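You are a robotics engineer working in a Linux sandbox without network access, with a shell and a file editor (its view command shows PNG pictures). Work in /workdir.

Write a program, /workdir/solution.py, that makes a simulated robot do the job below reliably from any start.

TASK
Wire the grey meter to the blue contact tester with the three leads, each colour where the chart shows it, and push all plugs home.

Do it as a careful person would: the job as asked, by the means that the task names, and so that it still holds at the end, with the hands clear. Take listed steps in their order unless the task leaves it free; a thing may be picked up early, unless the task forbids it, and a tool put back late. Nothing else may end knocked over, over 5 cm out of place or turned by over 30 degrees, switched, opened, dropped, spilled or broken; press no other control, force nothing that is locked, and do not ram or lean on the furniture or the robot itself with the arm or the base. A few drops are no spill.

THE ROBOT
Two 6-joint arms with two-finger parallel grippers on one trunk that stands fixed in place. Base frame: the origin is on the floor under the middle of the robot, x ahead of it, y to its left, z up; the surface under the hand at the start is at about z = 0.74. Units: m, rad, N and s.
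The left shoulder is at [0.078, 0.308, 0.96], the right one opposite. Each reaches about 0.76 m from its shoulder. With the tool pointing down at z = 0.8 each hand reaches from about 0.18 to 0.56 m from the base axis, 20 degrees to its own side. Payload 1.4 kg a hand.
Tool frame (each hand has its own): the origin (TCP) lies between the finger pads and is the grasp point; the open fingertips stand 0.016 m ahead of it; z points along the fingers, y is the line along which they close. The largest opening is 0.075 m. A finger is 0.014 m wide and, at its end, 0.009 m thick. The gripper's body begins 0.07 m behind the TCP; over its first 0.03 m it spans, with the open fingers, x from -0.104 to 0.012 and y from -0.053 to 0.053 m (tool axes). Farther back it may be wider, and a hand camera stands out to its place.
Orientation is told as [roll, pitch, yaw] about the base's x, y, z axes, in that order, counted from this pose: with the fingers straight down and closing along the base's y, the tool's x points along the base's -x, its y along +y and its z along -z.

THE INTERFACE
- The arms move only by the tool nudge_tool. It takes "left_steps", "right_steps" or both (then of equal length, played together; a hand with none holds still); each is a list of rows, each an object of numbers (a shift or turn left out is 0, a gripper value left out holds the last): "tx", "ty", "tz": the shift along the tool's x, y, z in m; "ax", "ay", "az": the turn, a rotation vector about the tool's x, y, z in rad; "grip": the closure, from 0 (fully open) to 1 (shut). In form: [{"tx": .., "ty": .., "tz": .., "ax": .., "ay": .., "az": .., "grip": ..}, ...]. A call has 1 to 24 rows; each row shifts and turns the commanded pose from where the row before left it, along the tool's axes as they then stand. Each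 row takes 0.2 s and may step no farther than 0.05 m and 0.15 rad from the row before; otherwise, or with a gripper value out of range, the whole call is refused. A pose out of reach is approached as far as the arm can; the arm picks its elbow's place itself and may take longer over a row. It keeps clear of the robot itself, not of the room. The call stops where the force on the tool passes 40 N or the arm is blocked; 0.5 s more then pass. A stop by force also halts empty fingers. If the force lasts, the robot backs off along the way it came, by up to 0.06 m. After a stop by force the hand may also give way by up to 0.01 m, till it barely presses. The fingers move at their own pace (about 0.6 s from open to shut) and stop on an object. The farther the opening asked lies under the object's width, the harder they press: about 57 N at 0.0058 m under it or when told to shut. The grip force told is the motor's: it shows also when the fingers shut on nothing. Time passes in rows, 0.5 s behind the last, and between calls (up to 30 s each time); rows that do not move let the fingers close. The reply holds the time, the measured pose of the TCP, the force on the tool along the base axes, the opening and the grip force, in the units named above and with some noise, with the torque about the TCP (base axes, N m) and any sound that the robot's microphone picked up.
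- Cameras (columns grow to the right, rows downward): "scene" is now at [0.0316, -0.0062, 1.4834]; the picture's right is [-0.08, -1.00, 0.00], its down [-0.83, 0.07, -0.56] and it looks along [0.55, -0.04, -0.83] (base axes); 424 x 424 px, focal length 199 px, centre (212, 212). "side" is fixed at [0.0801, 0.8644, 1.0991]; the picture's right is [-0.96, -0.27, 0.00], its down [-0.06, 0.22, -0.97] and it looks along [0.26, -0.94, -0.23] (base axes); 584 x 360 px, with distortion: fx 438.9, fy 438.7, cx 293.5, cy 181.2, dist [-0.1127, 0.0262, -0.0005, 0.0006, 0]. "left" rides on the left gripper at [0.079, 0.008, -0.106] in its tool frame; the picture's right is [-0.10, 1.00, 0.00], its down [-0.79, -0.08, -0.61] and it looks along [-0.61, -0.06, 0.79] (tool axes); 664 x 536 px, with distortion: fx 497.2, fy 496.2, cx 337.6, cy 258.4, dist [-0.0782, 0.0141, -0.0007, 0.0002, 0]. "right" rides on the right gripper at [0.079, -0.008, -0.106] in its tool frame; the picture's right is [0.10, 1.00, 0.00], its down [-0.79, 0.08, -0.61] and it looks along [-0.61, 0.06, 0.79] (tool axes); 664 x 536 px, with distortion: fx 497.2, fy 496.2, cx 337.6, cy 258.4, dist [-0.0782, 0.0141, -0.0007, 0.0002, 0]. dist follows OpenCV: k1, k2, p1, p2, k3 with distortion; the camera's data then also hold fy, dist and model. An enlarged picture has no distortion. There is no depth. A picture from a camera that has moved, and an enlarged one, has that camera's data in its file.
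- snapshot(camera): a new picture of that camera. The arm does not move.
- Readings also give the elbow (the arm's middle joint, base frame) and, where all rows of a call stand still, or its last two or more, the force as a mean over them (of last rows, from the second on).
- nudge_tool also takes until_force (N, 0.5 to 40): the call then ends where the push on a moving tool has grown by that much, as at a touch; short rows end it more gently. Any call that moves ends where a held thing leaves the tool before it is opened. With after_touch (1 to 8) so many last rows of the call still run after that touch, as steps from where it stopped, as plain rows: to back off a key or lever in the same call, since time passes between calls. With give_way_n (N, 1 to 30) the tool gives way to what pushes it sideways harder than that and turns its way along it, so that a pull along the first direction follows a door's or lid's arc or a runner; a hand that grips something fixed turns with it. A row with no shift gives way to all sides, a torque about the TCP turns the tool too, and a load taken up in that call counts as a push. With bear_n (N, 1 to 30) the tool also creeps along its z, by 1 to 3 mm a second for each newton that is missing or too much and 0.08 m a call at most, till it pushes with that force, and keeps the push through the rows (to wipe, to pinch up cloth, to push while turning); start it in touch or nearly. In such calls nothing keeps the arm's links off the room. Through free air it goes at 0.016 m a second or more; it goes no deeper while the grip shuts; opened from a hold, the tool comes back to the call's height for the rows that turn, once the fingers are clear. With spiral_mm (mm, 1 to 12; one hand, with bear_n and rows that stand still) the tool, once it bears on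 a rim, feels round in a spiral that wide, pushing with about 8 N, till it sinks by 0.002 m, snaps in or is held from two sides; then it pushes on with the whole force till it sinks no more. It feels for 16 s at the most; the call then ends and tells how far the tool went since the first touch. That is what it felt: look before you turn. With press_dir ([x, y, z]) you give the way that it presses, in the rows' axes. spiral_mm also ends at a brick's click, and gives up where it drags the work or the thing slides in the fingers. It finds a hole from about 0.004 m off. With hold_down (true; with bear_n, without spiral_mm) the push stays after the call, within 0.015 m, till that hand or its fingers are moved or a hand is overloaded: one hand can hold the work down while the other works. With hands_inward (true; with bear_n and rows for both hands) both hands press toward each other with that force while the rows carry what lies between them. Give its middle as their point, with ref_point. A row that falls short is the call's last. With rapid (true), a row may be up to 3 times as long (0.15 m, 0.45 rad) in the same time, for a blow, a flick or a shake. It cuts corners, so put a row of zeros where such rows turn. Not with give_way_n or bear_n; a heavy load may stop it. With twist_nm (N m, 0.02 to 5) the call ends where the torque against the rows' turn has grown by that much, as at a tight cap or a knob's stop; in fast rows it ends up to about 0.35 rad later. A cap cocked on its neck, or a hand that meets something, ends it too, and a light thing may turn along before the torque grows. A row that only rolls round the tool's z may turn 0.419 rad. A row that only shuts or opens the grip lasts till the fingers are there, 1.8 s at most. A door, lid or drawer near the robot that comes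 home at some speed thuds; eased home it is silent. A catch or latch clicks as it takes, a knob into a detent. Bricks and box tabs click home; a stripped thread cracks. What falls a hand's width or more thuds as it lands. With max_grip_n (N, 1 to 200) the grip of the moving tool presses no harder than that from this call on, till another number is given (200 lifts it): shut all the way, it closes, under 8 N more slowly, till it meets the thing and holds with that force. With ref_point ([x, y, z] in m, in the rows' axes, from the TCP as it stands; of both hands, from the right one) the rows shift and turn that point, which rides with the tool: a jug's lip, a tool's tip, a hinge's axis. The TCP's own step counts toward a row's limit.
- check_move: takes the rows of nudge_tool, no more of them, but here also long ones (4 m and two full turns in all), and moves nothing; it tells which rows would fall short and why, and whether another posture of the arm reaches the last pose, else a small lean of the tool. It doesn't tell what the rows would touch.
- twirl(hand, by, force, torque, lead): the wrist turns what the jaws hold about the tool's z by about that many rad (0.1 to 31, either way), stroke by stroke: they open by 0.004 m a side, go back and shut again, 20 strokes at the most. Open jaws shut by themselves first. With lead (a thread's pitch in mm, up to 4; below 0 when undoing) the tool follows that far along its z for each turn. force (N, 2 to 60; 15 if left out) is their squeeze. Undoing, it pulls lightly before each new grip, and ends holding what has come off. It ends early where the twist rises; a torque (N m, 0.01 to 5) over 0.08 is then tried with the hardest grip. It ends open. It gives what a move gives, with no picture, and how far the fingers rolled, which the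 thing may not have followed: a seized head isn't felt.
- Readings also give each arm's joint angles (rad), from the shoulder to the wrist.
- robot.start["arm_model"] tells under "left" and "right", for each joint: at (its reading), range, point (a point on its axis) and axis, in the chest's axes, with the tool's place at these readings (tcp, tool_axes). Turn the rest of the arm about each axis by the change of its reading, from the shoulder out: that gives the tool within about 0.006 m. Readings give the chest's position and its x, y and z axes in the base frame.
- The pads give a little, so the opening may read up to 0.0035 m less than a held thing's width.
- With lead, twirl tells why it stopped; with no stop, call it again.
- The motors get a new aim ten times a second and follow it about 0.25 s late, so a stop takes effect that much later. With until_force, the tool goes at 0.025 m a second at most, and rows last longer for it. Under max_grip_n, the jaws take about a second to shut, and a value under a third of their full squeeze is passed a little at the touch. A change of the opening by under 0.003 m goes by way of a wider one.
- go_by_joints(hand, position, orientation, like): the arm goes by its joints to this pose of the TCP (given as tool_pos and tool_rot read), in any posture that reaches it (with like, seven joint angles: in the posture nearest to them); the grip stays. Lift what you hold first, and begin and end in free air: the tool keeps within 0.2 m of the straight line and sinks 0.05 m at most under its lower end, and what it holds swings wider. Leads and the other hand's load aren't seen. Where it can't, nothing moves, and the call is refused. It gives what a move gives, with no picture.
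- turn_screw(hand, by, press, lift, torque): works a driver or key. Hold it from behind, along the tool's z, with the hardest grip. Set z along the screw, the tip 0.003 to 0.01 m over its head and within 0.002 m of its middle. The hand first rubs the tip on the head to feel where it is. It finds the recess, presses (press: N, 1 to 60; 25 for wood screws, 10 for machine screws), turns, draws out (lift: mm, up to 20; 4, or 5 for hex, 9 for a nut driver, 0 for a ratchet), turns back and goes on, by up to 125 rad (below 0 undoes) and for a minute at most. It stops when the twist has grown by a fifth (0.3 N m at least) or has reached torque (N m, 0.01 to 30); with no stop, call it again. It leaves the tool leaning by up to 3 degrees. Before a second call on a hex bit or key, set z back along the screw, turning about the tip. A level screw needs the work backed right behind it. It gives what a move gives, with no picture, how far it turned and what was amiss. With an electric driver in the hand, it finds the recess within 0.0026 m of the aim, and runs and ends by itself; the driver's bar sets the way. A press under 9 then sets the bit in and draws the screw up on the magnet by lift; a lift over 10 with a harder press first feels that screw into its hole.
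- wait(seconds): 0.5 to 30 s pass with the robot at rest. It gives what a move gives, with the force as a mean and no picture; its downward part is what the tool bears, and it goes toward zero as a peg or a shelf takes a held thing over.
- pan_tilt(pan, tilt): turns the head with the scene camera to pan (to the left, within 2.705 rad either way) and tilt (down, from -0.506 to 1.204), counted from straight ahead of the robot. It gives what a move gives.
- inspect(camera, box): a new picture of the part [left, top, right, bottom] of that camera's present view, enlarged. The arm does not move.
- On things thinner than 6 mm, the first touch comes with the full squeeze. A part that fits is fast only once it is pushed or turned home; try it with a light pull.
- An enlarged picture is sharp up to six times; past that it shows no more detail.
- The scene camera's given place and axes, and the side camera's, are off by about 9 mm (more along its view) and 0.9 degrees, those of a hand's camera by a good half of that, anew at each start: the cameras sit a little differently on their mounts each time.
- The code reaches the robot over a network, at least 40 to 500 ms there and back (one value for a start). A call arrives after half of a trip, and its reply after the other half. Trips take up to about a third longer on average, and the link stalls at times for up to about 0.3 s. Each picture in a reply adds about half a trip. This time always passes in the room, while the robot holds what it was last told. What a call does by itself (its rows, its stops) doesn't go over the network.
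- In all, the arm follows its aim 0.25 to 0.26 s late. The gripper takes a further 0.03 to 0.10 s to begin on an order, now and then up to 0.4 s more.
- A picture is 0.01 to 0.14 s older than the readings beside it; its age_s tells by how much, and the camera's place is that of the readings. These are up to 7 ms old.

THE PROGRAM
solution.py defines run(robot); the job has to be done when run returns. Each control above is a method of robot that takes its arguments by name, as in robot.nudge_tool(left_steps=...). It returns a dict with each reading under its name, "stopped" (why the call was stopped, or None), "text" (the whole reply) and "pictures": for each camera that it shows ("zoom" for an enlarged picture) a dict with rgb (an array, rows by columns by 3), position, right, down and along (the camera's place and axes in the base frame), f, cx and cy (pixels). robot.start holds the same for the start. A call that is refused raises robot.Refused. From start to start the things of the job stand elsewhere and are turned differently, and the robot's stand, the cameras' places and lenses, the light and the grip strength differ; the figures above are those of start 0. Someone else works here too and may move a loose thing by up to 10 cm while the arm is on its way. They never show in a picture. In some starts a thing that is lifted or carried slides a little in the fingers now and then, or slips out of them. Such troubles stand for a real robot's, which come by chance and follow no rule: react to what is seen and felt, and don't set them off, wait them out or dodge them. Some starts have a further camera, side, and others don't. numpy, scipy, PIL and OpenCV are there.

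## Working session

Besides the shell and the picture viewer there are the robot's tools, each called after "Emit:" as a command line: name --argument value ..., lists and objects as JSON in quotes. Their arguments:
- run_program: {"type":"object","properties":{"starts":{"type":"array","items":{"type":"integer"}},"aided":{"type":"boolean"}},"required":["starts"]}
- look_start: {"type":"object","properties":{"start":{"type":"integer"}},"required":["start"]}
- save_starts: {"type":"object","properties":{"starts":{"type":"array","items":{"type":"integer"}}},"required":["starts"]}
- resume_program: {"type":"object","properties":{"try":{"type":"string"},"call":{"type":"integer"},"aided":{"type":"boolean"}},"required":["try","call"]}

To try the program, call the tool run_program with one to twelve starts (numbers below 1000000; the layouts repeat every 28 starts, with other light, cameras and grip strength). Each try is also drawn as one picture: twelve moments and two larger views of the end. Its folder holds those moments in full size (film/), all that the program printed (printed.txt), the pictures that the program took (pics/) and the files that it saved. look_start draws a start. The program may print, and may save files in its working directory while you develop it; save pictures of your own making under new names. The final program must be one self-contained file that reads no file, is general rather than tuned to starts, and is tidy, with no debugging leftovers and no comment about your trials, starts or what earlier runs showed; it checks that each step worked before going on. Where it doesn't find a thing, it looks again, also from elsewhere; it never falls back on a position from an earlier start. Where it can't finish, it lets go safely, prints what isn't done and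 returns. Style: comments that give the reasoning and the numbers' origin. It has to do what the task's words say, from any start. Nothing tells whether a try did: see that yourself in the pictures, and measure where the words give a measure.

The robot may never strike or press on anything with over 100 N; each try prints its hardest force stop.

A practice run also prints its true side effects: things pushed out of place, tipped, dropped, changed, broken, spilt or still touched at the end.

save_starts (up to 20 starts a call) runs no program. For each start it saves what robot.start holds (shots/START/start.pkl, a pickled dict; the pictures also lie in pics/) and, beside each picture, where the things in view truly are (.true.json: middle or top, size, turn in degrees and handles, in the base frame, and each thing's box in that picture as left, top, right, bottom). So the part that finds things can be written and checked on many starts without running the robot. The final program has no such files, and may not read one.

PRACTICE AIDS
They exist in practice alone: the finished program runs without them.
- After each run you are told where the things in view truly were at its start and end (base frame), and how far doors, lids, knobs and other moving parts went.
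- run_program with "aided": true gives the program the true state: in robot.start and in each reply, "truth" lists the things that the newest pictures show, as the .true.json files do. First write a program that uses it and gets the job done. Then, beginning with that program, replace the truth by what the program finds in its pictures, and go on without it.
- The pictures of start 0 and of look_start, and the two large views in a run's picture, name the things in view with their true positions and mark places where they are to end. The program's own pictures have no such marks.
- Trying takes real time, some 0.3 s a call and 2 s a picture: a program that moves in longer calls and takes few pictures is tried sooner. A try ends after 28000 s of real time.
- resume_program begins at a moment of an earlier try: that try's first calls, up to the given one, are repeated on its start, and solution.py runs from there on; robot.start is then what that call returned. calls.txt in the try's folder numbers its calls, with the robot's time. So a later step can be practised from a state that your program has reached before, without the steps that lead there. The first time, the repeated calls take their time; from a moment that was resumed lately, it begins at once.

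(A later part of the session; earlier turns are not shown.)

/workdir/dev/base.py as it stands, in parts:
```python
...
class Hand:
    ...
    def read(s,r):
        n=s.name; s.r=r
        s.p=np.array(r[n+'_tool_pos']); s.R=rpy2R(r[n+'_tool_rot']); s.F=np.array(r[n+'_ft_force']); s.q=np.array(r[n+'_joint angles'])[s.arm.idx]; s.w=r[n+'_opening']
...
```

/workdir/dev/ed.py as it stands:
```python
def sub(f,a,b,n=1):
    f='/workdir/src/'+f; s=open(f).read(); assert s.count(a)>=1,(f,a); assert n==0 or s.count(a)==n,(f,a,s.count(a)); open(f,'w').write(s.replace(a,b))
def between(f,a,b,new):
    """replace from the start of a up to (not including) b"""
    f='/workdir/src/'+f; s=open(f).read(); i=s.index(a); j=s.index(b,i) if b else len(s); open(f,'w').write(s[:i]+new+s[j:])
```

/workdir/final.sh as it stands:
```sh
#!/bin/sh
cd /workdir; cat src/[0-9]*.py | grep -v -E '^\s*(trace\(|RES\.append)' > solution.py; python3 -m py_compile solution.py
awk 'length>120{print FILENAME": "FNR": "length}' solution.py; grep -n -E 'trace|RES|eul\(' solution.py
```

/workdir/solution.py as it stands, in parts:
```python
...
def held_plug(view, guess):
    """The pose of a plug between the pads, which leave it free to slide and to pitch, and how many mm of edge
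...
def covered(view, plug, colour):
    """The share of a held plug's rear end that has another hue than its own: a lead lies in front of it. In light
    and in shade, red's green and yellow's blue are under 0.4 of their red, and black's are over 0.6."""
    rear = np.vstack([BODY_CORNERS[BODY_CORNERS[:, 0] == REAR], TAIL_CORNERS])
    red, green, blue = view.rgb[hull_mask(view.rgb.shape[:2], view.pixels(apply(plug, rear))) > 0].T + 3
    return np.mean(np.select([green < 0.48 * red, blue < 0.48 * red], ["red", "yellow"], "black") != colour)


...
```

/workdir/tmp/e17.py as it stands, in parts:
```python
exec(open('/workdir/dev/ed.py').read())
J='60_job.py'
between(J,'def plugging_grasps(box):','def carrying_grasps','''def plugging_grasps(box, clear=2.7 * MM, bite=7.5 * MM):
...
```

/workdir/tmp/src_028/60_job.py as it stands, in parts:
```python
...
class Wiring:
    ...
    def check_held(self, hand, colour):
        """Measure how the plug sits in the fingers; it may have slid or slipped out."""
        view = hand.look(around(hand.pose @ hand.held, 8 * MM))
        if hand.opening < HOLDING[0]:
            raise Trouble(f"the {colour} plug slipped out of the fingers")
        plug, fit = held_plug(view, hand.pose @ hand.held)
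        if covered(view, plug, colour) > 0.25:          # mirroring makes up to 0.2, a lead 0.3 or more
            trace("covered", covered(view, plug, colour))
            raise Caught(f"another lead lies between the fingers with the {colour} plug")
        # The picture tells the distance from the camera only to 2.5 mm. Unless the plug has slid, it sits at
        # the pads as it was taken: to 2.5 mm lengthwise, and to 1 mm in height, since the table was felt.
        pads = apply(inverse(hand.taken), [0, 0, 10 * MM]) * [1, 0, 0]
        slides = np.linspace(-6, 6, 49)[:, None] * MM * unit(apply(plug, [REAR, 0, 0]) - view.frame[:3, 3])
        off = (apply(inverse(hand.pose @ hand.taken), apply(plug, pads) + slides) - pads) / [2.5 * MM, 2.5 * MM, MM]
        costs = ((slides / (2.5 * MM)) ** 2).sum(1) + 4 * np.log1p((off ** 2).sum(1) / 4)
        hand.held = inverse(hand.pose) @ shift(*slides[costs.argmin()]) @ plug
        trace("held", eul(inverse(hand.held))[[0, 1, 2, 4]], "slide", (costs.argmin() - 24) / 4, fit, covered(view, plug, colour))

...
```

```bash
cd /workdir && grep -n "held_plug(" src/*.py && python - <<'E'
exec(open('/workdir/dev/ed.py').read())
sub('60_job.py','plug, fit = held_plug(view, hand.pose @ hand.held)','plug, _ = held_plug(view, hand.pose @ hand.held)')
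sub('60_job.py','/ 4, fit, covered(view','/ 4, covered(view')
E
./final.sh; sed -n 420,900p solution.py
```

```text
src/40_plugs.py:294:def held_plug(view, guess):
src/60_job.py:513:        plug, fit = held_plug(view, hand.pose @ hand.held)

    def __init__(self, view, middle, reach, room, arms, slack=3 * MM):
        span = np.arange(-reach, reach, MM)
        self.eye, self.middle = view.frame[:3, 3], middle
        self.points = grid(shift(*middle), 0, span, 1, span)
        flat, self.shown = view.flatten(self.points)
        self.shown &= room.on_table(self.points) & ((self.points - self.eye) @ view.frame[:3, 2] > 0)
        for corners in room.screens(arms, slack):
            if corners[:, 2].max() < self.eye[2] or np.all((corners - self.eye) @ view.frame[:3, 2] > 0):
                self.shown &= hull_mask(self.shown.shape, self.cells(corners)[:, ::-1]) == 0
        # Most of what lies round a plug is table.
        self.table = np.median(flat[self.shown], axis=0) if self.shown.any() else np.full(3, 128.0)
        self.match = {colour: colour_match(flat, self.table, colour) * self.shown for colour in COLOURS}
        # From afar the black lead is too thin to show its hue. It is a dark line, 3 to 9 mm wide, like nothing
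        # else but the shadows close beside the other leads and at the boxes' feet.
        dark = cv2.morphologyEx(-np.log((flat + 8) / (self.table + 8)).max(2), cv2.MORPH_OPEN, disc(3))
        line = np.minimum(ramp(dark, 0.3, 0.6), ramp(cv2.morphologyEx(dark, cv2.MORPH_TOPHAT, disc(9)), 0.2, 0.45))
        near = cv2.dilate(np.maximum(self.match["red"], self.match["yellow"]) + ~self.shown, disc(13))
        self.match["black"] = np.maximum(self.match["black"], line * (near < 0.5))

    def cells(self, points):
        """(row, column) at which the camera shows these points."""
        height = self.eye[2] - self.middle[2]
        drop = np.maximum(self.eye[2] - points[..., 2:], height / 20)
        return (self.eye + (points - self.eye) * height / drop - self.points[0, 0])[..., :2] / MM

    def hides(self, point):
        return sample(self.shown.astype(np.float32), self.cells(point[None])[..., ::-1])[0] < 0.5

    def plugs(self, colour, headings=np.arange(0, 360, 10) * DEG, expected=()):
        """(score, frame) of what looks like a plug of this colour, best first."""
        own, found = self.match[colour], []
        # What is hidden, by another lead too, may or may not be the plug.
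        hidden = np.clip(sum(self.match.values()) - own + ~self.shown, 0, 1 - own)
        layers = np.pad(np.dstack([own + 0.5 * hidden, own + 0.15 * hidden]), [(75, 75), (75, 75), (0, 0)])
        # 9 mm fit into a plug's body and not into a lead.
        seeds = [peak[:2] for peak in peaks(cv2.blur(own, (9, 9)) - cv2.blur(own, (41, 41)), 0.35, 22, 8)]
        for row, column in seeds + [self.cells(place).astype(int) for place in expected]:
            window, place = layers[row:row + 151, column:column + 151], self.points[row, column]
            scores = [self.likeness(window, place, heading) for heading in headings]
            step, i, j = np.unravel_index(np.argmax(scores), np.shape(scores))
            frame = level(place + [(i - 15) * MM, (j - 15) * MM, 0], headings[step])
            found.append((np.max(scores), frame @ shift(BODY / 2)))
        found.sort(key=lambda plug: -plug[0])
        return [(score, frame) for i, (score, frame) in enumerate(found)
                if score > 0.45 and all(distance(frame, other) > 12 * MM for _, other in found[:i])]

    def likeness(self, window, place, heading):
        """How well a plug with this heading fits at each cell within 15 mm of the place. A plug is
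        coloured over its body and tail and not beside or ahead of them, which tells it from a lead or
        a patch of that colour, and tells its front from its rear."""
        frame = level(place, heading) @ shift(BODY / 2)
        inner, outer = (sliding_window_view(window[..., i], (31, 31)) for i in (0, 1))

        def drawn(*solids):
            parts = [self.cells(apply(frame, part)) - self.cells(place) + 60 for part in solids]
            return hull_mask((121, 121), *[part[:, ::-1] for part in parts])

        def mean(layer, mask):
            return layer[rows[::3], columns[::3]].sum(0) / max(len(rows[::3]), 1)
        body, whole = drawn(BODY_CORNERS), drawn(BODY_CORNERS, TAIL_CORNERS, LEAD_CORNERS)
        away = cv2.distanceTransform(1 - whole, cv2.DIST_L2, 3)
        border = (away > 1.5) & (away < 5.5) & (cv2.distanceTransform(1 - body, cv2.DIST_L2, 3) < 8)
        ahead = drawn(BODY_CORNERS + [14 * MM, 0, 0]) & (away > 3)
        tail = drawn(TAIL_CORNERS, LEAD_CORNERS) & (1 - body)
        fill = mean(inner, cv2.erode(body, np.ones((3, 3))))
        return np.minimum(fill, 0.75 * fill + 0.3 * mean(inner, tail)) - mean(outer, border) - 0.4 * mean(outer, ahead)

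    def lead_at(self, colour, frames, least=0.25):
        """Of these frames, the one behind which 15 mm of lead of this colour lie; None if none shows this share."""
        line = np.arange(-15, 1)[:, None] * [MM, 0, 0]
        cells = self.cells(np.array([apply(frame, line) for frame in frames]))
        scores = sample(cv2.blur(self.match[colour], (3, 3)), cells[..., ::-1]).mean(1)
        return frames[scores.argmax()] if scores.max() > least else None

    def lead_across(self, colour, piece, reach):
        """The frame on a lead of this colour that runs within reach (mm) beside this one; None if there is none."""
        found = self.lead_at(colour, [piece @ level([0, side * MM, 0], bend * DEG) @ shift(7 * MM)
                                      for side in range(-reach, reach + 1) for bend in range(-30, 31, 10)])
        return None if found is None else found @ shift(-7 * MM)

    def lead(self, colour, plug):
        """Frames 10 mm apart along the first 0.2 m of a plug's lead, x toward the plug."""
        frames = [plug @ shift(REAR - TAIL, 0, CABLE - FLAT)]
        while len(frames) < 20:
            frame = self.lead_at(colour, [frames[-1] @ level([0, side * MM, 0], bend * DEG)
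                                          for bend in range(-40, 41, 10) for side in (0, -2, 2)])
            if frame is None:
                break
            frames.append(frame @ shift(-10 * MM))
        return frames[1:]

    def lost_ends(self, colour):
        """Where leads of this colour run out of sight: frames as if their plugs lay just beyond. The last 25 mm
        may be lost under another lead."""
        rim = cv2.dilate((~self.shown).astype(np.uint8), disc(51))
        for row, column, _ in peaks(cv2.blur(self.match[colour], (3, 3)) * rim, 0.5, 25, 12):
            frames = [level(self.points[row, column], heading * DEG) for heading in range(0, 360, 10)]
            frames = [frame for frame in frames if self.hides(apply(frame, [TAIL - REAR, 0, 0]))]
            frame = self.lead_at(colour, frames, 0.6) if frames else None
            if frame is not None:
                yield frame @ shift(TAIL - REAR)

    def litter(self, frame, lengths, widths, but=None):
        """The share of a patch of table, with these spans (mm) in the frame, that leads and plugs cover."""
        cells = self.cells(grid(frame, 0, np.arange(*lengths) * MM, 1, np.arange(*widths) * MM))
        return sum(sample(self.match[colour], cells[..., ::-1]).mean() for colour in COLOURS if colour != but)

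    def leads_at(self, plug, colour):
        """For each place along a lying plug of this colour, from 0 to 1: whether another lead lies over it, and
        whether one lies beside it where the fingers shut."""
        def others(sides, heights):
            points = np.stack(np.broadcast_arrays(ALONG[:, None], sides * MM, heights), -1)
            cells = self.cells(apply(plug, points))[..., ::-1]
            return sum(sample(self.match[other], cells) for other in COLOURS if other != colour)
        top = np.interp(ALONG, [REAR - TAIL, REAR - MM, REAR, 0, MM], [CABLE, TAIL_RADII[0], FLAT, FLAT, CABLE])
        over = ramp(others(np.arange(-1, 2), top[:, None]).mean(1), 0.3, 0.7)
        beside = ramp(others(np.r_[-17:-6, 7:18], CABLE - FLAT).sum(1), 1, 3)
        # The grey pin would pass for a black lead, but a lead shows beside it too.
        return over * ((ALONG < -MM) | (beside[ALONG > -5 * MM].sum() > 2)), beside


def plug_marks(view, frame):
    """The pieces of edge that the camera sees of a plug at this pose: their ends in the plug's frame,
    their normals and lengths in the picture, and which of them lie on the plug's outline."""
    eye = apply(inverse(frame), view.frame[:3, 3])
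    facing = (np.einsum("eij,ej->ei", EDGES[:, 2:], eye - EDGES[:, 0]) > 0).sum(1)
    ends = view.pixels(apply(frame, EDGES[:, :2]))
    middles, normals = ends.mean(1), unit(ends[:, 1] - ends[:, 0]) @ [[0, 1], [-1, 0]]
    body, tail, lead = (view.pixels(apply(frame, part)) for part in (BODY_CORNERS, TAIL_CORNERS, LEAD_CORNERS))
    centres = np.where(OF_BODY[:, None], body.mean(0), tail.mean(0))
    normals *= np.sign(((middles - centres) * normals).sum(1, keepdims=True))

    def within(part):
        sides = ConvexHull(part).equations
        return (middles @ sides[:, :2].T + sides[:, 2]).max(1) < 1
    from_behind = eye[0] < REAR
    hidden = within(lead) | np.where(OF_BODY, within(tail) & from_behind, within(body) & (not from_behind))
    outline = (facing == 1) & ~np.where(OF_BODY, within(tail), within(body))
    # The tail is nearly round: along it only its outline shows.
    sharp = OF_BODY | (EDGES[:, 0, 0] == EDGES[:, 1, 0])
    keep = ((facing == 1) | ((facing == 2) & sharp)) & ~hidden & view.inside(middles, 6)
    return EDGES[keep, :2], normals[keep], np.linalg.norm(ends[:, 1] - ends[:, 0], axis=1)[keep], outline[keep]


def fit_plug(view, match, frame):
    """Draw a lying plug's pose onto the edges in the picture: first its outline onto the colour's border,
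    then all edges onto the steepest change nearby. Returns the pose and the share of the edges that was found."""
    slack = np.array([0.15, 0.1, 0.3, 0.03, 0.03, 0.012])     # how far the given pose is trusted: 3 rad, 3 m
    first, six = frame, np.zeros(6)
    pixel = distance(frame, view.frame) / view.focal[0]
    for reach in np.array([4, 2.5, 1.2, 0.7, 0.5, 0.4]) * MM:
        pieces, normals, _, outline = plug_marks(view, frame)
        spots = apply(frame, pieces[:, :1] + np.linspace(0.15, 0.85, 6)[:, None] * np.diff(pieces, axis=1))
        offsets = np.arange(-1.0, 1.01, 0.05) * max(reach / pixel, 2.0)
        lines = view.pixels(spots)[:, :, None] + normals[:, None, None] * offsets[:, None]
        blur = max(0.8 / (offsets[1] - offsets[0]), 1.0)
        drop = -gaussian_filter1d(sample(match, lines).mean(1), 2 * blur, order=1) * 5 * blur
        change = np.linalg.norm(gaussian_filter1d(sample(view.rgb, lines).mean(1), blur, axis=1, order=1),
                                axis=2) * 2.5 * blur
        near = np.exp(-0.5 * (offsets / offsets[-1]) ** 2)
        if reach > 0.9 * MM:
            where, height = summit(drop * near)
            weight = np.clip(height / 0.5, 0, 1) * outline
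        else:
            where, height = summit(change * near)
            weight = np.clip((height - 2) / 12, 0, 1) * np.where(outline, 1, 0.6)
        weight *= (where > 1) & (where < len(offsets) - 2)
        model = pieces.mean(1)
        target = view.pixels(apply(frame, model)) + normals * np.interp(where, np.arange(41), offsets)[:, None]
        scale = max(reach / 5 / pixel, 0.4)

        def gaps(six):
            return ((view.pixels(apply(first @ twist(six), model)) - target) * normals).sum(1)

        def misses(six):
            off = gaps(six) / scale
            return np.r_[weight * off / (1 + off ** 2) ** 0.4, six / slack]
        six = least_squares(misses, six, x_scale=[0.01] * 3 + [MM] * 3, xtol=1e-4, ftol=1e-4).x
        frame = first @ twist(six)
    found = weight * np.exp(-0.5 * (gaps(six) / max(0.15 * MM / pixel, 0.6)) ** 2)
    # Inner edges count 0.6 at most. A plug that lies out of the picture has no edges at all.
    return frame, sum(share * found[part].sum() / max(part.sum(), 1)
                      for share, part in ((0.6, outline), (0.4 / 0.6, ~outline)))


def lying_plug(view, grounds, colour, guess, reach, swing):
    """The pose of the plug that lies within reach (m) and swing (degrees) of the guess, near the level of one of
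    the grounds; None if there is none. A right fit finds 0.55 to 0.8 of the edges. One that went astray finds under
    0.5: the strict colour may leave out a mirroring face, and the faint one may take in the plug's shadow. So the
    fit is begun anew round the best one so far: shifted, rolled, and with the tail raised as if by another lead."""
    def best():
        return max(fits, key=lambda fit: fit[0])

    def seeds():
        for _, frame in sorted(likely, key=lambda plug: -plug[0]):
            if distance(frame @ shift(-BODY / 2), guess @ shift(-BODY / 2)) < 1.5 * reach:
                yield frame
        yield guess
        for step in [shift(x * MM, y * MM) for x, y in ((7, 0), (-7, 0), (0, 2), (0, -2), (0, 4), (0, -4))] \
                + [pose(turn(vector)) for vector in ([0.3, 0, 0], [-0.3, 0, 0])] \
                + [shift(x * MM) @ pose(turn([0, 0.22, 0])) for x in (0, 7, -7)]:
            yield best()[1] @ step
    strict, faint = (colour_match(view.rgb, grounds[0].table, colour, faint) for faint in (False, True))
    headings = heading_of(guess) + np.arange(-swing, swing + 1, 10) * DEG
    likely, fits = [plug for ground in grounds for plug in ground.plugs(colour, headings, [ground.middle])], []
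    for seed, match in ((seed, match) for seed in seeds() for match in ((strict + faint) / 2, faint, strict)):
        frame, found = fit_plug(view, match, seed)
        # The plug's size in the picture tells its height, which the readings give to some 15 mm.
        found -= ((apply(frame, [-BODY / 2, 0, 0])[2] - guess[2, 3]) / (60 * MM)) ** 2
        fits.append((found, level(frame[:3, 3], heading_of(frame))))
        if found > 0.72 or sum(fit[0] > 0.62 for fit in fits) > 5:
            break
    return best()[1] if best()[0] > 0.5 else None


def held_marks(view, upright, roll):
    """The pieces of edge that show of a plug between the pads, rolled about its axis from this frame: their
    middles, their lengths and outward normals in the picture, their places along the plug, and how much
    lighter than the inner face the outer one shines."""
    frame = upright @ pose(turn([roll, 0, 0]))
    ends = apply(frame, FINE_EDGES[:, :2])
    x, y, z = apply(inverse(upright), ends.mean(1)).T
    sights = unit(apply(inverse(frame), view.frame[:3, 3]) - FINE_EDGES[:, 0])
    facing = np.einsum("eij,ej->ei", FINE_EDGES[:, 2:], sights)
    ring, outline = FINE_EDGES[:, 0, 0] == FINE_EDGES[:, 1, 0], facing.min(1) < 0
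    # The pads cover the sides and the lead hangs before the bottom.
    keep = (facing.max(1) > 0) & (np.abs(y) < FLAT - 0.8 * MM) & ((z > 0) | (np.abs(y) > 2.5 * MM)) \
        & (ring | outline | (x > REAR))
    middles, axis = ends[keep].mean(1), frame[:3, 3] + x[keep, None] * frame[:3, 0]
    normals = np.diff(view.pixels(ends[keep]), axis=1)[:, 0] @ [[0, 1], [-1, 0]]
    normals *= np.sign((normals * (view.pixels(middles) - view.pixels(axis))).sum(1, keepdims=True))
    # The more a face is seen edge on, the more it mirrors.
    step = np.ptp((1 - np.clip(facing, 0, 1)) ** 3, axis=1) * (ring | outline) * (x < 0.1 * MM - BODY)
    return middles, np.linalg.norm(normals, axis=1), unit(normals), x[keep], step[keep]


def edge_field(view, sigma):
    """For each pixel: the direction of a thin edge, doubled so that dark-to-light and light-to-dark are the
    same (12 grey levels count as half an edge); and the slope of blue, which only mirroring adds to a plug."""
    down, right = np.array(np.gradient(cv2.GaussianBlur(view.rgb, (0, 0), sigma), axis=(0, 1))) * sigma * 2.5
    doubled = ((right + 1j * down) ** 2).mean(2)
    size = np.sqrt(np.abs(doubled)).astype(np.float32) + 1e-6
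    thin = cv2.morphologyEx(size, cv2.MORPH_TOPHAT, disc(2 * int(2 * sigma) + 1))
    doubled *= thin / (thin + 12) / size ** 2
    slopes = np.tanh(np.dstack([right[..., 2], down[..., 2]]) / 60)
    return np.dstack([doubled.real, doubled.imag, slopes]).astype(np.float32)


def held_plug(view, guess):
    """The pose of a plug between the pads, which leave it free to slide and to pitch, and how many mm of edge
    show ahead of its shoulder. The camera sees it from behind, and its faces mirror the box, so its outline is
    of little use. First the shoulder is found, which tells place and roll; then the front edge, which tells
    the pitch; then both are refined."""
    def steps(span, step):
        return np.arange(-span, span + step / 2, step)

    def shown(points, normals):
        seen = cv2.remap(field, view.pixels(points).astype(np.float32), None, cv2.INTER_LINEAR)
        edge = (seen[..., :2] @ [1, 1j] * (normals @ [1, -1j]) ** 2).real
        return np.maximum(edge, 0), (seen[..., 2:] * normals).sum(-1)
    pixel, pivot = distance(guess, view.frame) / view.focal[0], shift(-BODY, 0, FLAT)
    plug, roll, fits = guess, 0.0, {}
    sight = unit((guess @ pivot - view.frame)[:3, 3])
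    across = unit(np.cross(sight, guess[:3, 1]))
    # Each stage: the part, the blur (mm), turns (roll, pitch, yaw; degrees) and shifts (along the line of
    # sight, sideways, up; mm) to try.
    for part, blur, turns, moves in (
            ("rear", 0.15, (np.arange(-15, 23, 7.5), [0], [0]), ([0], steps(1, 0.2), steps(7, 0.15))),
            ("rear", 0.08, (steps(4, 2), [0], [0]), (steps(6, 1), steps(0.2, 0.1), steps(0.3, 0.1))),
            ("front", 0.09, ([0], steps(21, 0.3), steps(2.4, 0.8)), ([0], [0], [0])),
            ("all", 0.06, (steps(2, 1), steps(0.3, 0.15), steps(0.4, 0.2)),
             (steps(2, 0.5), steps(0.1, 0.05), steps(0.1, 0.05)))):
        # A front edge shows 4 to 15 mm. With under 1.5 mm it is lost against the box, and the pitch stays.
        sigma, best = blur * MM / pixel, (1.5 if part == "front" else -np.inf, plug, roll)
        field = edge_field(view, sigma)
        moves = cuboid(*moves) * MM @ [sight, np.cross(across, sight), across]
        for more, pitch, yaw in cuboid(*turns) * DEG:
            upright = plug @ pivot @ pose(turn([0, pitch, yaw])) @ inverse(pivot)
            middles, lengths, normals, xs, step = held_marks(view, upright, roll + more)
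            length = np.diff(view.pixels(apply(upright @ pivot, [[0, 0, 0], [BODY, 0, 0]])), axis=0)[0, 1]
            rear = xs < 0.1 * MM - BODY
            used = {"rear": rear, "front": ~rear | (xs < REAR - 0.1 * MM), "all": rear | ~rear}[part]
            used = used & (rear | (abs(length) > 5 * sigma))
            edge, slope = shown(middles[used] + moves[:, None], normals[used])
            scores = (edge - 0.05 + 2 * (part != "front") * step[used] * slope) @ lengths[used] * pixel / MM
            scores -= 0.2 * np.abs(((plug @ pivot - guess @ pivot)[:3, 3] + moves) @ sight) / MM
            scores -= 0.1 * abs(pitch) / DEG
            # An edge of the box beyond the plug would pass for its front, if the top between were not bare.
            front, backs = used & (xs > -0.1 * MM), np.arange(4 * sigma, length - 5 * sigma, sigma) / length * BODY
            if len(backs) and front.any():
                between, _ = shown(middles[front] - backs[:, None, None] * upright[:3, 0], normals[front])
                scores -= (between @ lengths[front]).max() * pixel / MM
            if scores.max() > best[0]:
                best = scores.max(), shift(*moves[scores.argmax()]) @ upright, roll + more
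        fits[part], plug, roll = best
    return plug, fits["front"]


def covered(view, plug, colour):
    """The share of a held plug's rear end that has another hue than its own: a lead lies in front of it. In light
    and in shade, red's green and yellow's blue are under 0.4 of their red, and black's are over 0.6."""
    rear = np.vstack([BODY_CORNERS[BODY_CORNERS[:, 0] == REAR], TAIL_CORNERS])
    red, green, blue = view.rgb[hull_mask(view.rgb.shape[:2], view.pixels(apply(plug, rear))) > 0].T + 3
    return np.mean(np.select([green < 0.48 * red, blue < 0.48 * red], ["red", "yellow"], "black") != colour)


def plug_shows(view, socket, colour, table):
    """How much of this colour shows where a plug in this socket has the rear half of its body."""
    points = grid(socket, 0, np.arange(-27, -11) * MM, 1, np.arange(-10, 11) * MM)
    across = colour_match(view.flatten(points)[0], table, colour).mean(0)
    return sliding_window_view(across, 9).mean(1).max()


# ---------------------------------------------------------------- the head's camera

def box_spans(name, margin=0.0):
    return ((-margin, BOX_DEPTH + margin), (-BOX_HALF_WIDTH - margin, BOX_HALF_WIDTH + margin),
            (TABLE - SOCKET_Z, BOX_TOP[name] + margin))


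def box_corners(name, frame, margin=0.0):
    return apply(frame, cuboid(*box_spans(name, margin)))


def enlarged(robot, points):
    """The head's view, with the part that shows these points pieced together from enlarged pictures.
    Tiles of 125 px make a plug ten pixels wide."""
    view = View(robot.snapshot(camera="scene")["pictures"]["scene"])
    pixels = np.clip(view.pixels(points), 0, view.size)
    low, high = pixels.min(0), pixels.max(0)
    counts = np.maximum(np.ceil((high - low) / 125), 1).astype(int)
    size = max(int(((high - low) / counts).max()) + 4, 71)
    corners = [np.clip(np.linspace(a, b - size, n) if n > 1 else [(a + b - size) / 2], 0, limit - size)
               for a, b, n, limit in zip(low, high, counts, view.size)]
    view.rgb = cv2.resize(view.rgb, None, fx=4, fy=4)
    view.size, view.focal, view.centre = view.size * 4, view.focal * 4, view.centre * 4 + 1.5
    for left, top in itertools.product(*corners):
        box = [int(left), int(top), int(left) + size, int(top) + size]
        tile = View(robot.inspect(camera="scene", box=box)["pictures"]["zoom"])
        scale = view.focal / tile.focal
        cv2.warpAffine(tile.rgb, np.c_[np.diag(scale), view.centre - scale * tile.centre],
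                       tuple(map(int, view.size)), view.rgb, borderMode=cv2.BORDER_TRANSPARENT)
    return view


def blue_patches(rgb):
    """(middle, left, top, width, height) of the blue patches in a picture, largest first. The blue
    paint's log ratio of blue to red lies about 1 over that of white and grey things."""
    blueness = np.log((rgb[..., 2] + 8) / (rgb[..., 0] + 8))
    mask = (blueness > np.percentile(blueness, 70) + 0.4).astype(np.uint8)
    _, _, stats, middles = cv2.connectedComponentsWithStats(cv2.morphologyEx(mask, cv2.MORPH_CLOSE, np.ones((3, 3))))
    return [(middles[i], *stats[i, :4]) for i in np.argsort(-stats[1:, 4]) + 1 if stats[i, 4] > 80]


def boxes_in(view, near):
    """The frames of the boxes that stand within 0.4 m of this point, by name."""
    boxes = {}
    for _, frame, _ in socket_rows(view, near, 0.4):
        boxes.setdefault(face_name(view, frame), frame)
    return boxes


def wall_in(view, middle):
    """A frame on the table's right edge, where a wall rises: x along it, y away from it. None if the table's
    two sides do not show: they are straight steps in colour, TABLE_WIDTH apart to within 30 mm."""
    widths, apart = np.arange(-0.56, 0.56, 0.002), int(TABLE_WIDTH / 0.002)

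    def steps(frame):
        flat, _ = view.flatten(grid(frame, 0, np.arange(-0.22, 0.16, 0.01), 1, widths))
        tint = cv2.blur(np.log(flat + 8), (3, 1))
        # Clipped, so that a faint step along the whole line counts more than a plug that lies on it.
        step = np.linalg.norm(np.clip(tint[:, 6:] - tint[:, :-6], -0.25, 0.25).mean(0), axis=1)
        return np.sqrt(step[:-apart] * maximum_filter1d(step, 31)[apart:])
    frames = [middle @ level([0, 0, 0], heading) for heading in np.arange(-25, 25.5, 0.5) * DEG]
    scores = np.array([steps(frame) for frame in frames])
    i, j = np.unravel_index(scores.argmax(), scores.shape)
    return frames[i] @ shift(y=widths[j + 3]) if scores[i, j] > 0.1 else None


def front_in(view, middle):
    """Where along the frame's x the table's front edge lies: its side is dark."""
    depths = np.arange(-0.2, -0.36, -0.002)
    flat, _ = view.flatten(grid(middle, 0, depths, 1, np.arange(-0.35, 0.35, 0.005)))
    # The plate may hide half of the edge, and is dark too.
    light = np.percentile(np.log(flat[..., 0] + 8), 70, axis=1)
    return depths[np.argmax(light < light[0] - 0.3) - 1]


def chart_in(view, frame):
    """{colour: (meter's socket, tester's socket)} as the chart shows it, or None. The chart has a row of
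    eight dots, the last four on a blue panel, in the order of the sockets; each wire ends in two of them.
    frame stands on the table under the chart and faces it."""
    flat, _ = view.flatten(grid(frame, 2, np.arange(0.60, 0.15, -MM), 1, np.arange(0.42, -0.42, -MM)))
    panels = blue_patches(flat)
    if not panels:
        return None
    _, left, top, width, height = panels[0]
    # A dot's radius is a twentieth of the panel's width; the row lies in the panel's lowest quarter.
    y, x = np.mgrid[-20:21, -20:21]
    radius = np.hypot(x, y) / (0.052 * width)
    smooth = cv2.GaussianBlur(np.log(flat + 20), (0, 0), 0.8)
    edges = np.minimum(np.hypot(*np.gradient(smooth, axis=(0, 1))).max(2), 0.1)
    sector = np.floor(np.arctan2(y, x) / (np.pi / 2) + 0.5) % 4
    score = np.min([mean_under(edges, (np.abs(radius - 1) < 0.25) & (sector == i)) for i in range(4)], axis=0) \
        - mean_under(edges, radius < 0.4)
    score[:top + int(0.7 * height)], score[top + int(1.02 * height):] = 0, 0
    score[:, left + width:], score[:, :max(left - int(1.5 * width), 0)] = 0, 0
    dots = np.array(sorted(peaks(score, 0.015, 0.15 * width, 8), key=lambda dot: dot[1])).reshape(-1, 3)
    if len(dots) < 8 or np.sum(dots[:, 1] > left) != 4:
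        return None
    steps = np.diff(dots[:, 1].reshape(2, 4))
    if np.any(np.ptp(steps, axis=1) > 0.25 * steps.mean(1)):
        return None
    inks = np.array([flat[int(row) - 2:int(row) + 3, int(column) - 2:int(column) + 3].mean((0, 1))
                     for row, column, _ in dots])
    paper = inks[inks.min(1).argmax()]                        # an unused socket's dot is white
    names = np.select([colour_match(inks, paper, "red") > 0.6, colour_match(inks, paper, "yellow") > 0.6,
                       (inks / paper).max(1) < 0.45], COLOURS, "").reshape(2, 4)
    if any(np.any((names == colour).sum(1) != 1) for colour in COLOURS):
        return None
    return {colour: tuple(map(int, (names == colour).argmax(1))) for colour in COLOURS}


# ---------------------------------------------------------------- the arms

WIDEST = 75 * MM
# The corner of a fingertip on the camera's side, in the tool frame, and how far its highest point in
# a picture lies outside the pad. With a leaning tool this corner is the hand's lowest point.
TIP, TIP_OUTSIDE = np.array([6.5, 0, 14.5]) * MM, 1.8 * MM
# N m per rad, from the joints' give under a known push. The wrist is soft: 10 N turn it by 9 degrees.
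STIFFNESS = np.array([350, 250, 350, 13, 13.5, 12])
# N: twice what a free lead and the joints' friction show, and half of what moves a box.
SNAG = 9


class Trouble(Exception):
    """A step did not work."""


class Caught(Trouble):
    """A lead is caught on the hand or on what it holds."""


class Slipped(Trouble):
    """The robot says that the held thing has left the fingers."""


class Chain:
    """An arm's joints, from robot.start["arm_model"]: one upright axis, three parallel ones that work in
    an upright plane, and two that meet in the wrist's centre in that plane."""

    JOINTS = [0, 1, 3, 4, 5, 6]       # the third of the seven readings belongs to no joint

    def __init__(self, start, side):
        model = start["arm_model"][side]
        chest = pose(np.array(start["chest axes"]).T, start["chest position"])
        self.at, self.limits, points, axes = (np.array(model[key])[self.JOINTS]
                                              for key in ("at", "range", "point", "axis"))
        self.points, self.axes = apply(chest, points), unit(axes @ chest[:3, :3].T)
        self.tool = chest @ pose(Rotation.from_matrix(np.array(model["tool_axes"]).T).as_matrix(),
                                 model["tcp"])
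        wrist = self.points[5] + self.axes[5] * (self.axes[5] @ (self.points[4] - self.points[5]))
        self.wrist = apply(inverse(self.tool), wrist)
        self.lengths = np.linalg.norm(np.diff([*self.points[1:4], wrist], axis=0), axis=1)
        # The two arms are mirror images: some of their axes point the other way.
        across = np.cross(UP, wrist - self.points[0])
        usual = [UP, across, across, across, np.cross(across, wrist - self.points[3]), self.tool[:3, 2]]
        self.signs, self.zero = np.sign((self.axes * usual).sum(1)), 0.0
        self.zero = self.at - self.solve([self.tool])[0][0]

    def forward(self, angles):
        """The tool's pose, and a point and the direction of each axis."""
        frame, points, axes = np.eye(4), [], []
        for point, axis, angle in zip(self.points, self.axes, angles - self.at):
            points.append(apply(frame, point))
            axes.append(frame[:3, :3] @ axis)
            rotation = turn(axis * angle)
            frame = frame @ pose(rotation, point - rotation @ point)
        return frame @ self.tool, np.array(points), np.array(axes)
```

```bash
cd /workdir && ./final.sh; md5sum solution.py; cp solution.py tmp/solution_029.py
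```

```text
dafe309058daf6b0becca4f753c94643  solution.py
```

Emit:
run_program --starts '[1000,1001,1002,1003,1004,1005,1006,1007,1008,1009,1010,1011]'

```text
start 1000: the program ran to its end; ended at 1852 s after 897 calls; force stops 0; side effects: none; picture: runs/029_start1000/film.png
truly, at the start (base frame, m): black test lead middle [0.278, -0.267, 0.743]; black plug middle [0.474, -0.175, 0.747], turned -135.0 degrees; black plug middle [0.184, -0.464, 0.747], turned -135.0 degrees; yellow test lead middle [0.305, -0.194, 0.742]; yellow plug middle [0.549, -0.048, 0.747], turned -118.0 degrees; yellow plug middle [0.252, -0.444, 0.747], turned -121.0 degrees; red test lead middle [0.384, -0.313, 0.744]; red plug middle [0.722, -0.23, 0.747], turned -142.0 degrees; red plug middle [0.255, -0.592, 0.747], turned -142.0 degrees; blue contact tester middle [0.368, -0.521, 0.789], turned -139.0 degrees; grey meter middle [0.569, -0.381, 0.798], turned -127.0 degrees
truly, at the end (base frame, m): black test lead middle [0.324, -0.3, 0.761]; black plug middle [0.465, -0.385, 0.787], turned -127.0 degrees; black plug middle [0.366, -0.417, 0.787], turned -139.0 degrees; yellow test lead middle [0.293, -0.292, 0.758]; yellow plug middle [0.518, -0.315, 0.787], turned -127.0 degrees; yellow plug middle [0.266, -0.503, 0.787], turned -139.0 degrees; red test lead middle [0.313, -0.283, 0.758]; red plug middle [0.545, -0.28, 0.787], turned -127.0 degrees; red plug middle [0.332, -0.446, 0.787], turned -139.0 degrees
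Trying again: the fingers have no room at the black plug.
The black plug is home in the meter's socket 4.
The black plug is home in the tester's socket 1.
The yellow plug is home in the meter's socket 2.
The red plug is home in the meter's socket 1.
Trying again: the yellow plug cannot go in as it is held.
Trying again: the fingers did not get the red plug.
Trying again: there is no room to draw the red lead.
The yellow plug is home in the tester's socket 4.
The red plug is home in the tester's socket 2.

start 1001: the program ran to its end; ended at 621 s after 358 calls; force stops 0; side effects: none; picture: runs/029_start1001/film.png
truly, at the start (base frame, m): black test lead middle [0.306, -0.03, 0.743]; black plug middle [0.389, 0.172, 0.747], turned -93.0 degrees; black plug middle [0.37, -0.238, 0.747], turned -93.0 degrees; yellow test lead middle [0.284, -0.042, 0.742]; yellow plug middle [0.397, 0.204, 0.747], turned -92.0 degrees; yellow plug middle [0.376, -0.296, 0.747], turned -92.0 degrees; red test lead middle [0.268, -0.028, 0.742]; red plug middle [0.425, 0.255, 0.747], turned -95.0 degrees; red plug middle [0.373, -0.333, 0.747], turned -95.0 degrees; blue contact tester middle [0.536, -0.152, 0.789], turned -92.0 degrees; grey meter middle [0.532, 0.091, 0.798], turned -83.0 degrees
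truly, at the end (base frame, m): black test lead middle [0.392, -0.097, 0.76]; black plug middle [0.461, 0.016, 0.787], turned -83.0 degrees; black plug middle [0.459, -0.083, 0.787], turned -92.0 degrees; yellow test lead middle [0.306, -0.031, 0.756]; yellow plug middle [0.451, 0.103, 0.787], turned -84.0 degrees; yellow plug middle [0.455, -0.215, 0.787], turned -92.0 degrees; red test lead middle [0.251, -0.017, 0.744]; red plug middle [0.445, 0.147, 0.787], turned -83.0 degrees; red plug middle [0.458, -0.127, 0.787], turned -93.0 degrees
The black plug is home in the meter's socket 4.
The yellow plug is home in the meter's socket 2.
The yellow plug is home in the tester's socket 4.
The black plug is home in the tester's socket 1.
The red plug is home in the meter's socket 1.
The red plug is home in the tester's socket 2.

start 1002: the program ran to its end; ended at 649 s after 363 calls; force stops 0; side effects: none; picture: runs/029_start1002/film.png
truly, at the start (base frame, m): black test lead middle [0.291, -0.099, 0.743]; black plug middle [0.353, 0.112, 0.747], turned -85.0 degrees; black plug middle [0.376, -0.3, 0.747], turned -87.0 degrees; yellow test lead middle [0.268, -0.087, 0.742]; yellow plug middle [0.391, 0.158, 0.747], turned -89.0 degrees; yellow plug middle [0.369, -0.342, 0.747], turned -93.0 degrees; red test lead middle [0.401, -0.09, 0.742]; red plug middle [0.534, 0.209, 0.747], turned -90.0 degrees; red plug middle [0.529, -0.381, 0.747], turned -90.0 degrees; blue contact tester middle [0.545, -0.221, 0.789], turned -101.0 degrees; grey meter middle [0.539, 0.029, 0.798], turned -83.0 degrees
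truly, at the end (base frame, m): black test lead middle [0.34, -0.068, 0.761]; black plug middle [0.467, -0.046, 0.787], turned -84.0 degrees; black plug middle [0.48, -0.141, 0.787], turned -101.0 degrees; yellow test lead middle [0.293, -0.111, 0.756]; yellow plug middle [0.458, 0.042, 0.787], turned -84.0 degrees; yellow plug middle [0.454, -0.271, 0.787], turned -101.0 degrees; red test lead middle [0.326, -0.063, 0.756]; red plug middle [0.453, 0.085, 0.787], turned -84.0 degrees; red plug middle [0.472, -0.185, 0.787], turned -100.0 degrees
The black plug is home in the tester's socket 1.
The black plug is home in the meter's socket 4.
The yellow plug is home in the meter's socket 2.
The yellow plug is home in the tester's socket 4.
The red plug is home in the tester's socket 2.
The red plug is home in the meter's socket 1.

start 1003: the program ran to its end; ended at 668 s after 382 calls; force stops 0; side effects: none; picture: runs/029_start1003/film.png
truly, at the start (base frame, m): black test lead middle [0.349, -0.037, 0.743]; black plug middle [0.447, 0.149, 0.747], turned -103.0 degrees; black plug middle [0.389, -0.255, 0.747], turned -103.0 degrees; yellow test lead middle [0.31, 0.06, 0.743]; yellow plug middle [0.397, 0.319, 0.747], turned -85.0 degrees; yellow plug middle [0.439, -0.176, 0.747], turned -85.0 degrees; red test lead middle [0.285, -0.039, 0.739]; red plug middle [0.346, 0.275, 0.747], turned -77.0 degrees; red plug middle [0.477, -0.299, 0.747], turned -78.0 degrees; blue contact tester middle [0.572, -0.153, 0.789], turned -91.0 degrees; grey meter middle [0.618, 0.067, 0.798], turned -90.0 degrees
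truly, at the end (base frame, m): black test lead middle [0.382, -0.068, 0.761]; black plug middle [0.539, 0.001, 0.787], turned -90.0 degrees; black plug middle [0.494, -0.086, 0.787], turned -90.0 degrees; yellow test lead middle [0.367, -0.025, 0.758]; yellow plug middle [0.538, 0.089, 0.787], turned -90.0 degrees; yellow plug middle [0.491, -0.218, 0.787], turned -91.0 degrees; red test lead middle [0.311, 0.009, 0.746]; red plug middle [0.538, 0.133, 0.787], turned -89.0 degrees; red plug middle [0.493, -0.13, 0.787], turned -91.0 degrees
The yellow plug is home in the tester's socket 4.
The black plug is home in the meter's socket 4.
The black plug is home in the tester's socket 1.
The red plug is home in the tester's socket 2.
The red plug is home in the meter's socket 1.
The yellow plug is home in the meter's socket 2.

start 1004: the program ran to its end; ended at 679 s after 386 calls; force stops 0; side effects: none; picture: runs/029_start1004/film.png
truly, at the start (base frame, m): black test lead middle [0.403, -0.282, 0.743]; black plug middle [0.616, -0.233, 0.747], turned -147.0 degrees; black plug middle [0.271, -0.455, 0.747], turned -147.0 degrees; yellow test lead middle [0.264, -0.266, 0.743]; yellow plug middle [0.504, -0.14, 0.747], turned -130.0 degrees; yellow plug middle [0.179, -0.523, 0.747], turned -132.0 degrees; red test lead middle [0.284, -0.311, 0.742]; red plug middle [0.566, -0.153, 0.747], turned -127.0 degrees; red plug middle [0.213, -0.625, 0.747], turned -127.0 degrees; blue contact tester middle [0.381, -0.531, 0.789], turned -136.0 degrees; grey meter middle [0.526, -0.357, 0.798], turned -130.0 degrees
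truly, at the end (base frame, m): black test lead middle [0.394, -0.275, 0.768]; black plug middle [0.423, -0.357, 0.787], turned -129.0 degrees; black plug middle [0.374, -0.428, 0.787], turned -136.0 degrees; yellow test lead middle [0.249, -0.309, 0.757]; yellow plug middle [0.479, -0.289, 0.787], turned -130.0 degrees; yellow plug middle [0.278, -0.519, 0.787], turned -136.0 degrees; red test lead middle [0.279, -0.307, 0.751]; red plug middle [0.506, -0.255, 0.787], turned -130.0 degrees; red plug middle [0.342, -0.458, 0.787], turned -136.0 degrees
The black plug is home in the tester's socket 1.
The yellow plug is home in the meter's socket 2.
The red plug is home in the meter's socket 1.
The red plug is home in the tester's socket 2.
The yellow plug is home in the tester's socket 4.
The black plug is home in the meter's socket 4.

start 1005: the program ran to its end; ended at 758 s after 360 calls; force stops 0; side effects: none; picture: runs/029_start1005/film.png
truly, at the start (base frame, m): black test lead middle [0.416, -0.04, 0.744]; black plug middle [0.509, 0.142, 0.747], turned -102.0 degrees; black plug middle [0.505, -0.231, 0.747], turned -83.0 degrees; yellow test lead middle [0.421, -0.053, 0.742]; yellow plug middle [0.498, 0.198, 0.747], turned -90.0 degrees; yellow plug middle [0.523, -0.297, 0.747], turned -85.0 degrees; red test lead middle [0.33, -0.008, 0.742]; red plug middle [0.514, 0.257, 0.747], turned -101.0 degrees; red plug middle [0.403, -0.323, 0.747], turned -101.0 degrees; blue contact tester middle [0.6, -0.155, 0.789], turned -90.0 degrees
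truly, at the end (base frame, m): black test lead middle [0.407, 0.019, 0.766]; black plug middle [0.522, 0.003, 0.787], turned -93.0 degrees; black plug middle [0.521, -0.089, 0.787], turned -90.0 degrees; yellow test lead middle [0.378, -0.034, 0.757]; yellow plug middle [0.526, 0.09, 0.787], turned -93.0 degrees; yellow plug middle [0.52, -0.221, 0.787], turned -90.0 degrees; red test lead middle [0.32, -0.013, 0.747]; red plug middle [0.526, 0.134, 0.787], turned -93.0 degrees; red plug middle [0.521, -0.133, 0.787], turned -90.0 degrees
The black plug is home in the tester's socket 1.
The yellow plug is home in the tester's socket 4.
The red plug is home in the tester's socket 2.
The red plug is home in the meter's socket 1.
The yellow plug is home in the meter's socket 2.
The black plug is home in the meter's socket 4.

start 1006: the program ran to its end; ended at 725 s after 348 calls; force stops 0; side effects: none; picture: runs/029_start1006/film.png
truly, at the start (base frame, m): black test lead middle [0.345, -0.07, 0.744]; black plug middle [0.387, 0.15, 0.747], turned -75.0 degrees; black plug middle [0.462, -0.252, 0.747], turned -79.0 degrees; yellow test lead middle [0.444, -0.035, 0.744]; yellow plug middle [0.483, 0.187, 0.747], turned -76.0 degrees; yellow plug middle [0.608, -0.297, 0.747], turned -76.0 degrees; red test lead middle [0.408, -0.05, 0.742]; red plug middle [0.571, 0.227, 0.747], turned -97.0 degrees; red plug middle [0.504, -0.358, 0.747], turned -102.0 degrees; blue contact tester middle [0.598, -0.147, 0.789], turned -86.0 degrees
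truly, at the end (base frame, m): black test lead middle [0.38, -0.056, 0.763]; black plug middle [0.521, 0.009, 0.787], turned -90.0 degrees; black plug middle [0.515, -0.086, 0.787], turned -86.0 degrees; yellow test lead middle [0.396, 0.014, 0.757]; yellow plug middle [0.521, 0.097, 0.787], turned -90.0 degrees; yellow plug middle [0.523, -0.217, 0.787], turned -86.0 degrees; red test lead middle [0.38, -0.016, 0.753]; red plug middle [0.521, 0.141, 0.787], turned -90.0 degrees; red plug middle [0.518, -0.13, 0.787], turned -86.0 degrees
The black plug is home in the meter's socket 4.
The black plug is home in the tester's socket 1.
The yellow plug is home in the meter's socket 2.
The yellow plug is home in the tester's socket 4.
The red plug is home in the tester's socket 2.
The red plug is home in the meter's socket 1.

start 1007: the program ran to its end; ended at 813 s after 503 calls; force stops 0; side effects: none; picture: runs/029_start1007/film.png
truly, at the start (base frame, m): black test lead middle [0.263, 0.071, 0.742]; black plug middle [0.272, 0.285, 0.747], turned -74.0 degrees; black plug middle [0.396, -0.105, 0.747], turned -75.0 degrees; yellow test lead middle [0.275, -0.048, 0.743]; yellow plug middle [0.363, 0.217, 0.747], turned -82.0 degrees; yellow plug middle [0.391, -0.282, 0.747], turned -83.0 degrees; red test lead middle [0.436, -0.086, 0.742]; red plug middle [0.502, 0.218, 0.747], turned -84.0 degrees; blue contact tester middle [0.551, -0.152, 0.789], turned -88.0 degrees; grey meter middle [0.562, 0.069, 0.798], turned -90.0 degrees
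truly, at the end (base frame, m): black test lead middle [0.377, 0.025, 0.778]; black plug middle [0.483, 0.002, 0.787], turned -90.0 degrees; black plug middle [0.468, -0.089, 0.787], turned -88.0 degrees; yellow test lead middle [0.32, -0.059, 0.757]; yellow plug middle [0.483, 0.09, 0.787], turned -90.0 degrees; yellow plug middle [0.474, -0.221, 0.787], turned -87.0 degrees; red test lead middle [0.386, -0.061, 0.76]; red plug middle [0.483, 0.134, 0.787], turned -90.0 degrees; red plug middle [0.471, -0.133, 0.787], turned -87.0 degrees
Looking again: the left hand does not see the meter's sockets.
Looking again: the left hand does not see the meter's sockets.
Looking again: the left hand does not see the meter's sockets.
Looking again: the left hand does not see the meter's sockets.
The black plug is home in the tester's socket 1.
The yellow plug is home in the tester's socket 4.
The yellow plug is home in the meter's socket 2.
The red plug is home in the meter's socket 1.
The red plug is home in the tester's socket 2.
The black plug is home in the meter's socket 4.

start 1008: the program ran to its end; ended at 630 s after 335 calls; force stops 0; side effects: none; picture: runs/029_start1008/film.png
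truly, at the start (base frame, m): black test lead middle [0.375, 0.013, 0.743]; black plug middle [0.485, 0.2, 0.747], turned -101.0 degrees; black plug middle [0.411, -0.2, 0.747], turned -99.0 degrees; yellow test lead middle [0.283, -0.105, 0.743]; yellow plug middle [0.355, 0.152, 0.747], turned -86.0 degrees; yellow plug middle [0.417, -0.341, 0.747], turned -83.0 degrees; red test lead middle [0.356, -0.04, 0.743]; red plug middle [0.488, 0.261, 0.747], turned -88.0 degrees; red plug middle [0.493, -0.329, 0.747], turned -90.0 degrees; blue contact tester middle [0.552, -0.187, 0.789], turned -93.0 degrees; grey meter middle [0.562, 0.036, 0.798], turned -85.0 degrees
truly, at the end (base frame, m): black test lead middle [0.407, -0.02, 0.762]; black plug middle [0.488, -0.036, 0.787], turned -85.0 degrees; black plug middle [0.476, -0.117, 0.787], turned -93.0 degrees; yellow test lead middle [0.314, -0.113, 0.756]; yellow plug middle [0.48, 0.052, 0.787], turned -86.0 degrees; yellow plug middle [0.469, -0.249, 0.787], turned -93.0 degrees; red test lead middle [0.364, -0.012, 0.756]; red plug middle [0.478, 0.096, 0.787], turned -86.0 degrees; red plug middle [0.474, -0.161, 0.787], turned -93.0 degrees
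The black plug is home in the tester's socket 1.
The black plug is home in the meter's socket 4.
The yellow plug is home in the meter's socket 2.
The red plug is home in the tester's socket 2.
The yellow plug is home in the tester's socket 4.
The red plug is home in the meter's socket 1.

start 1009: the program ran to its end; ended at 583 s after 322 calls; force stops 0; side effects: none; picture: runs/029_start1009/film.png
truly, at the start (base frame, m): black test lead middle [0.319, -0.335, 0.743]; black plug middle [0.508, -0.228, 0.747], turned -130.0 degrees; black plug middle [0.239, -0.536, 0.747], turned -131.0 degrees; yellow test lead middle [0.422, -0.248, 0.743]; yellow plug middle [0.684, -0.173, 0.747], turned -141.0 degrees; yellow plug middle [0.286, -0.477, 0.747], turned -140.0 degrees; red test lead middle [0.311, -0.309, 0.742]; red plug middle [0.59, -0.144, 0.747], turned -122.0 degrees; red plug middle [0.258, -0.631, 0.747], turned -125.0 degrees; blue contact tester middle [0.413, -0.547, 0.789], turned -139.0 degrees; grey meter middle [0.574, -0.38, 0.798], turned -131.0 degrees
truly, at the end (base frame, m): black test lead middle [0.325, -0.354, 0.763]; black plug middle [0.471, -0.378, 0.787], turned -131.0 degrees; black plug middle [0.411, -0.444, 0.787], turned -139.0 degrees; yellow test lead middle [0.345, -0.289, 0.76]; yellow plug middle [0.529, -0.311, 0.787], turned -132.0 degrees; yellow plug middle [0.31, -0.529, 0.787], turned -139.0 degrees; red test lead middle [0.326, -0.233, 0.739]; red plug middle [0.558, -0.279, 0.787], turned -131.0 degrees; red plug middle [0.377, -0.472, 0.787], turned -139.0 degrees
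The black plug is home in the meter's socket 4.
The black plug is home in the tester's socket 1.
The red plug is home in the tester's socket 2.
The yellow plug is home in the tester's socket 4.
The red plug is home in the meter's socket 1.
The yellow plug is home in the meter's socket 2.

start 1010: the program ran to its end; ended at 652 s after 352 calls; force stops 0; side effects: none; picture: runs/029_start1010/film.png
truly, at the start (base frame, m): black test lead middle [0.439, 0.014, 0.743]; black plug middle [0.546, 0.204, 0.747], turned -99.0 degrees; black plug middle [0.479, -0.201, 0.747], turned -99.0 degrees; yellow test lead middle [0.292, -0.02, 0.743]; yellow plug middle [0.379, 0.236, 0.747], turned -86.0 degrees; yellow plug middle [0.411, -0.263, 0.747], turned -86.0 degrees; red test lead middle [0.378, -0.016, 0.742]; red plug middle [0.553, 0.256, 0.747], turned -99.0 degrees; red plug middle [0.463, -0.328, 0.747], turned -99.0 degrees; blue contact tester middle [0.606, -0.151, 0.789], turned -96.0 degrees; grey meter middle [0.585, 0.074, 0.798], turned -89.0 degrees
truly, at the end (base frame, m): black test lead middle [0.416, 0.022, 0.767]; black plug middle [0.507, 0.007, 0.787], turned -89.0 degrees; black plug middle [0.534, -0.078, 0.787], turned -96.0 degrees; yellow test lead middle [0.351, -0.045, 0.754]; yellow plug middle [0.505, 0.095, 0.787], turned -90.0 degrees; yellow plug middle [0.52, -0.209, 0.787], turned -96.0 degrees; red test lead middle [0.37, 0.031, 0.754]; red plug middle [0.505, 0.139, 0.787], turned -89.0 degrees; red plug middle [0.53, -0.122, 0.787], turned -95.0 degrees
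The black plug is home in the tester's socket 1.
The yellow plug is home in the tester's socket 4.
The yellow plug is home in the meter's socket 2.
The red plug is home in the tester's socket 2.
The black plug is home in the meter's socket 4.
The red plug is home in the meter's socket 1.

start 1011: the program ran to its end; ended at 799 s after 451 calls; force stops 0; side effects: none; picture: runs/029_start1011/film.png
truly, at the start (base frame, m): black test lead middle [0.272, -0.031, 0.744]; black plug middle [0.313, 0.186, 0.747], turned -78.0 degrees; black plug middle [0.357, -0.223, 0.747], turned -78.0 degrees; yellow test lead middle [0.269, -0.083, 0.743]; yellow plug middle [0.393, 0.161, 0.747], turned -93.0 degrees; yellow plug middle [0.333, -0.338, 0.747], turned -99.0 degrees; red test lead middle [0.314, -0.065, 0.742]; red plug middle [0.44, 0.232, 0.747], turned -89.0 degrees; red plug middle [0.449, -0.358, 0.747], turned -89.0 degrees; blue contact tester middle [0.534, -0.211, 0.789], turned -102.0 degrees; grey meter middle [0.553, 0.033, 0.798], turned -72.0 degrees
truly, at the end (base frame, m): black test lead middle [0.386, -0.064, 0.762]; black plug middle [0.498, -0.055, 0.787], turned -71.0 degrees; black plug middle [0.47, -0.131, 0.787], turned -102.0 degrees; yellow test lead middle [0.304, -0.082, 0.757]; yellow plug middle [0.471, 0.029, 0.787], turned -72.0 degrees; yellow plug middle [0.442, -0.26, 0.787], turned -101.0 degrees; red test lead middle [0.326, -0.05, 0.751]; red plug middle [0.456, 0.071, 0.787], turned -72.0 degrees; red plug middle [0.461, -0.174, 0.787], turned -101.0 degrees
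The black plug is home in the tester's socket 1.
The yellow plug is home in the meter's socket 2.
The red plug is home in the tester's socket 2.
The yellow plug is home in the tester's socket 4.
The red plug is home in the meter's socket 1.
The black plug is home in the meter's socket 4.
```

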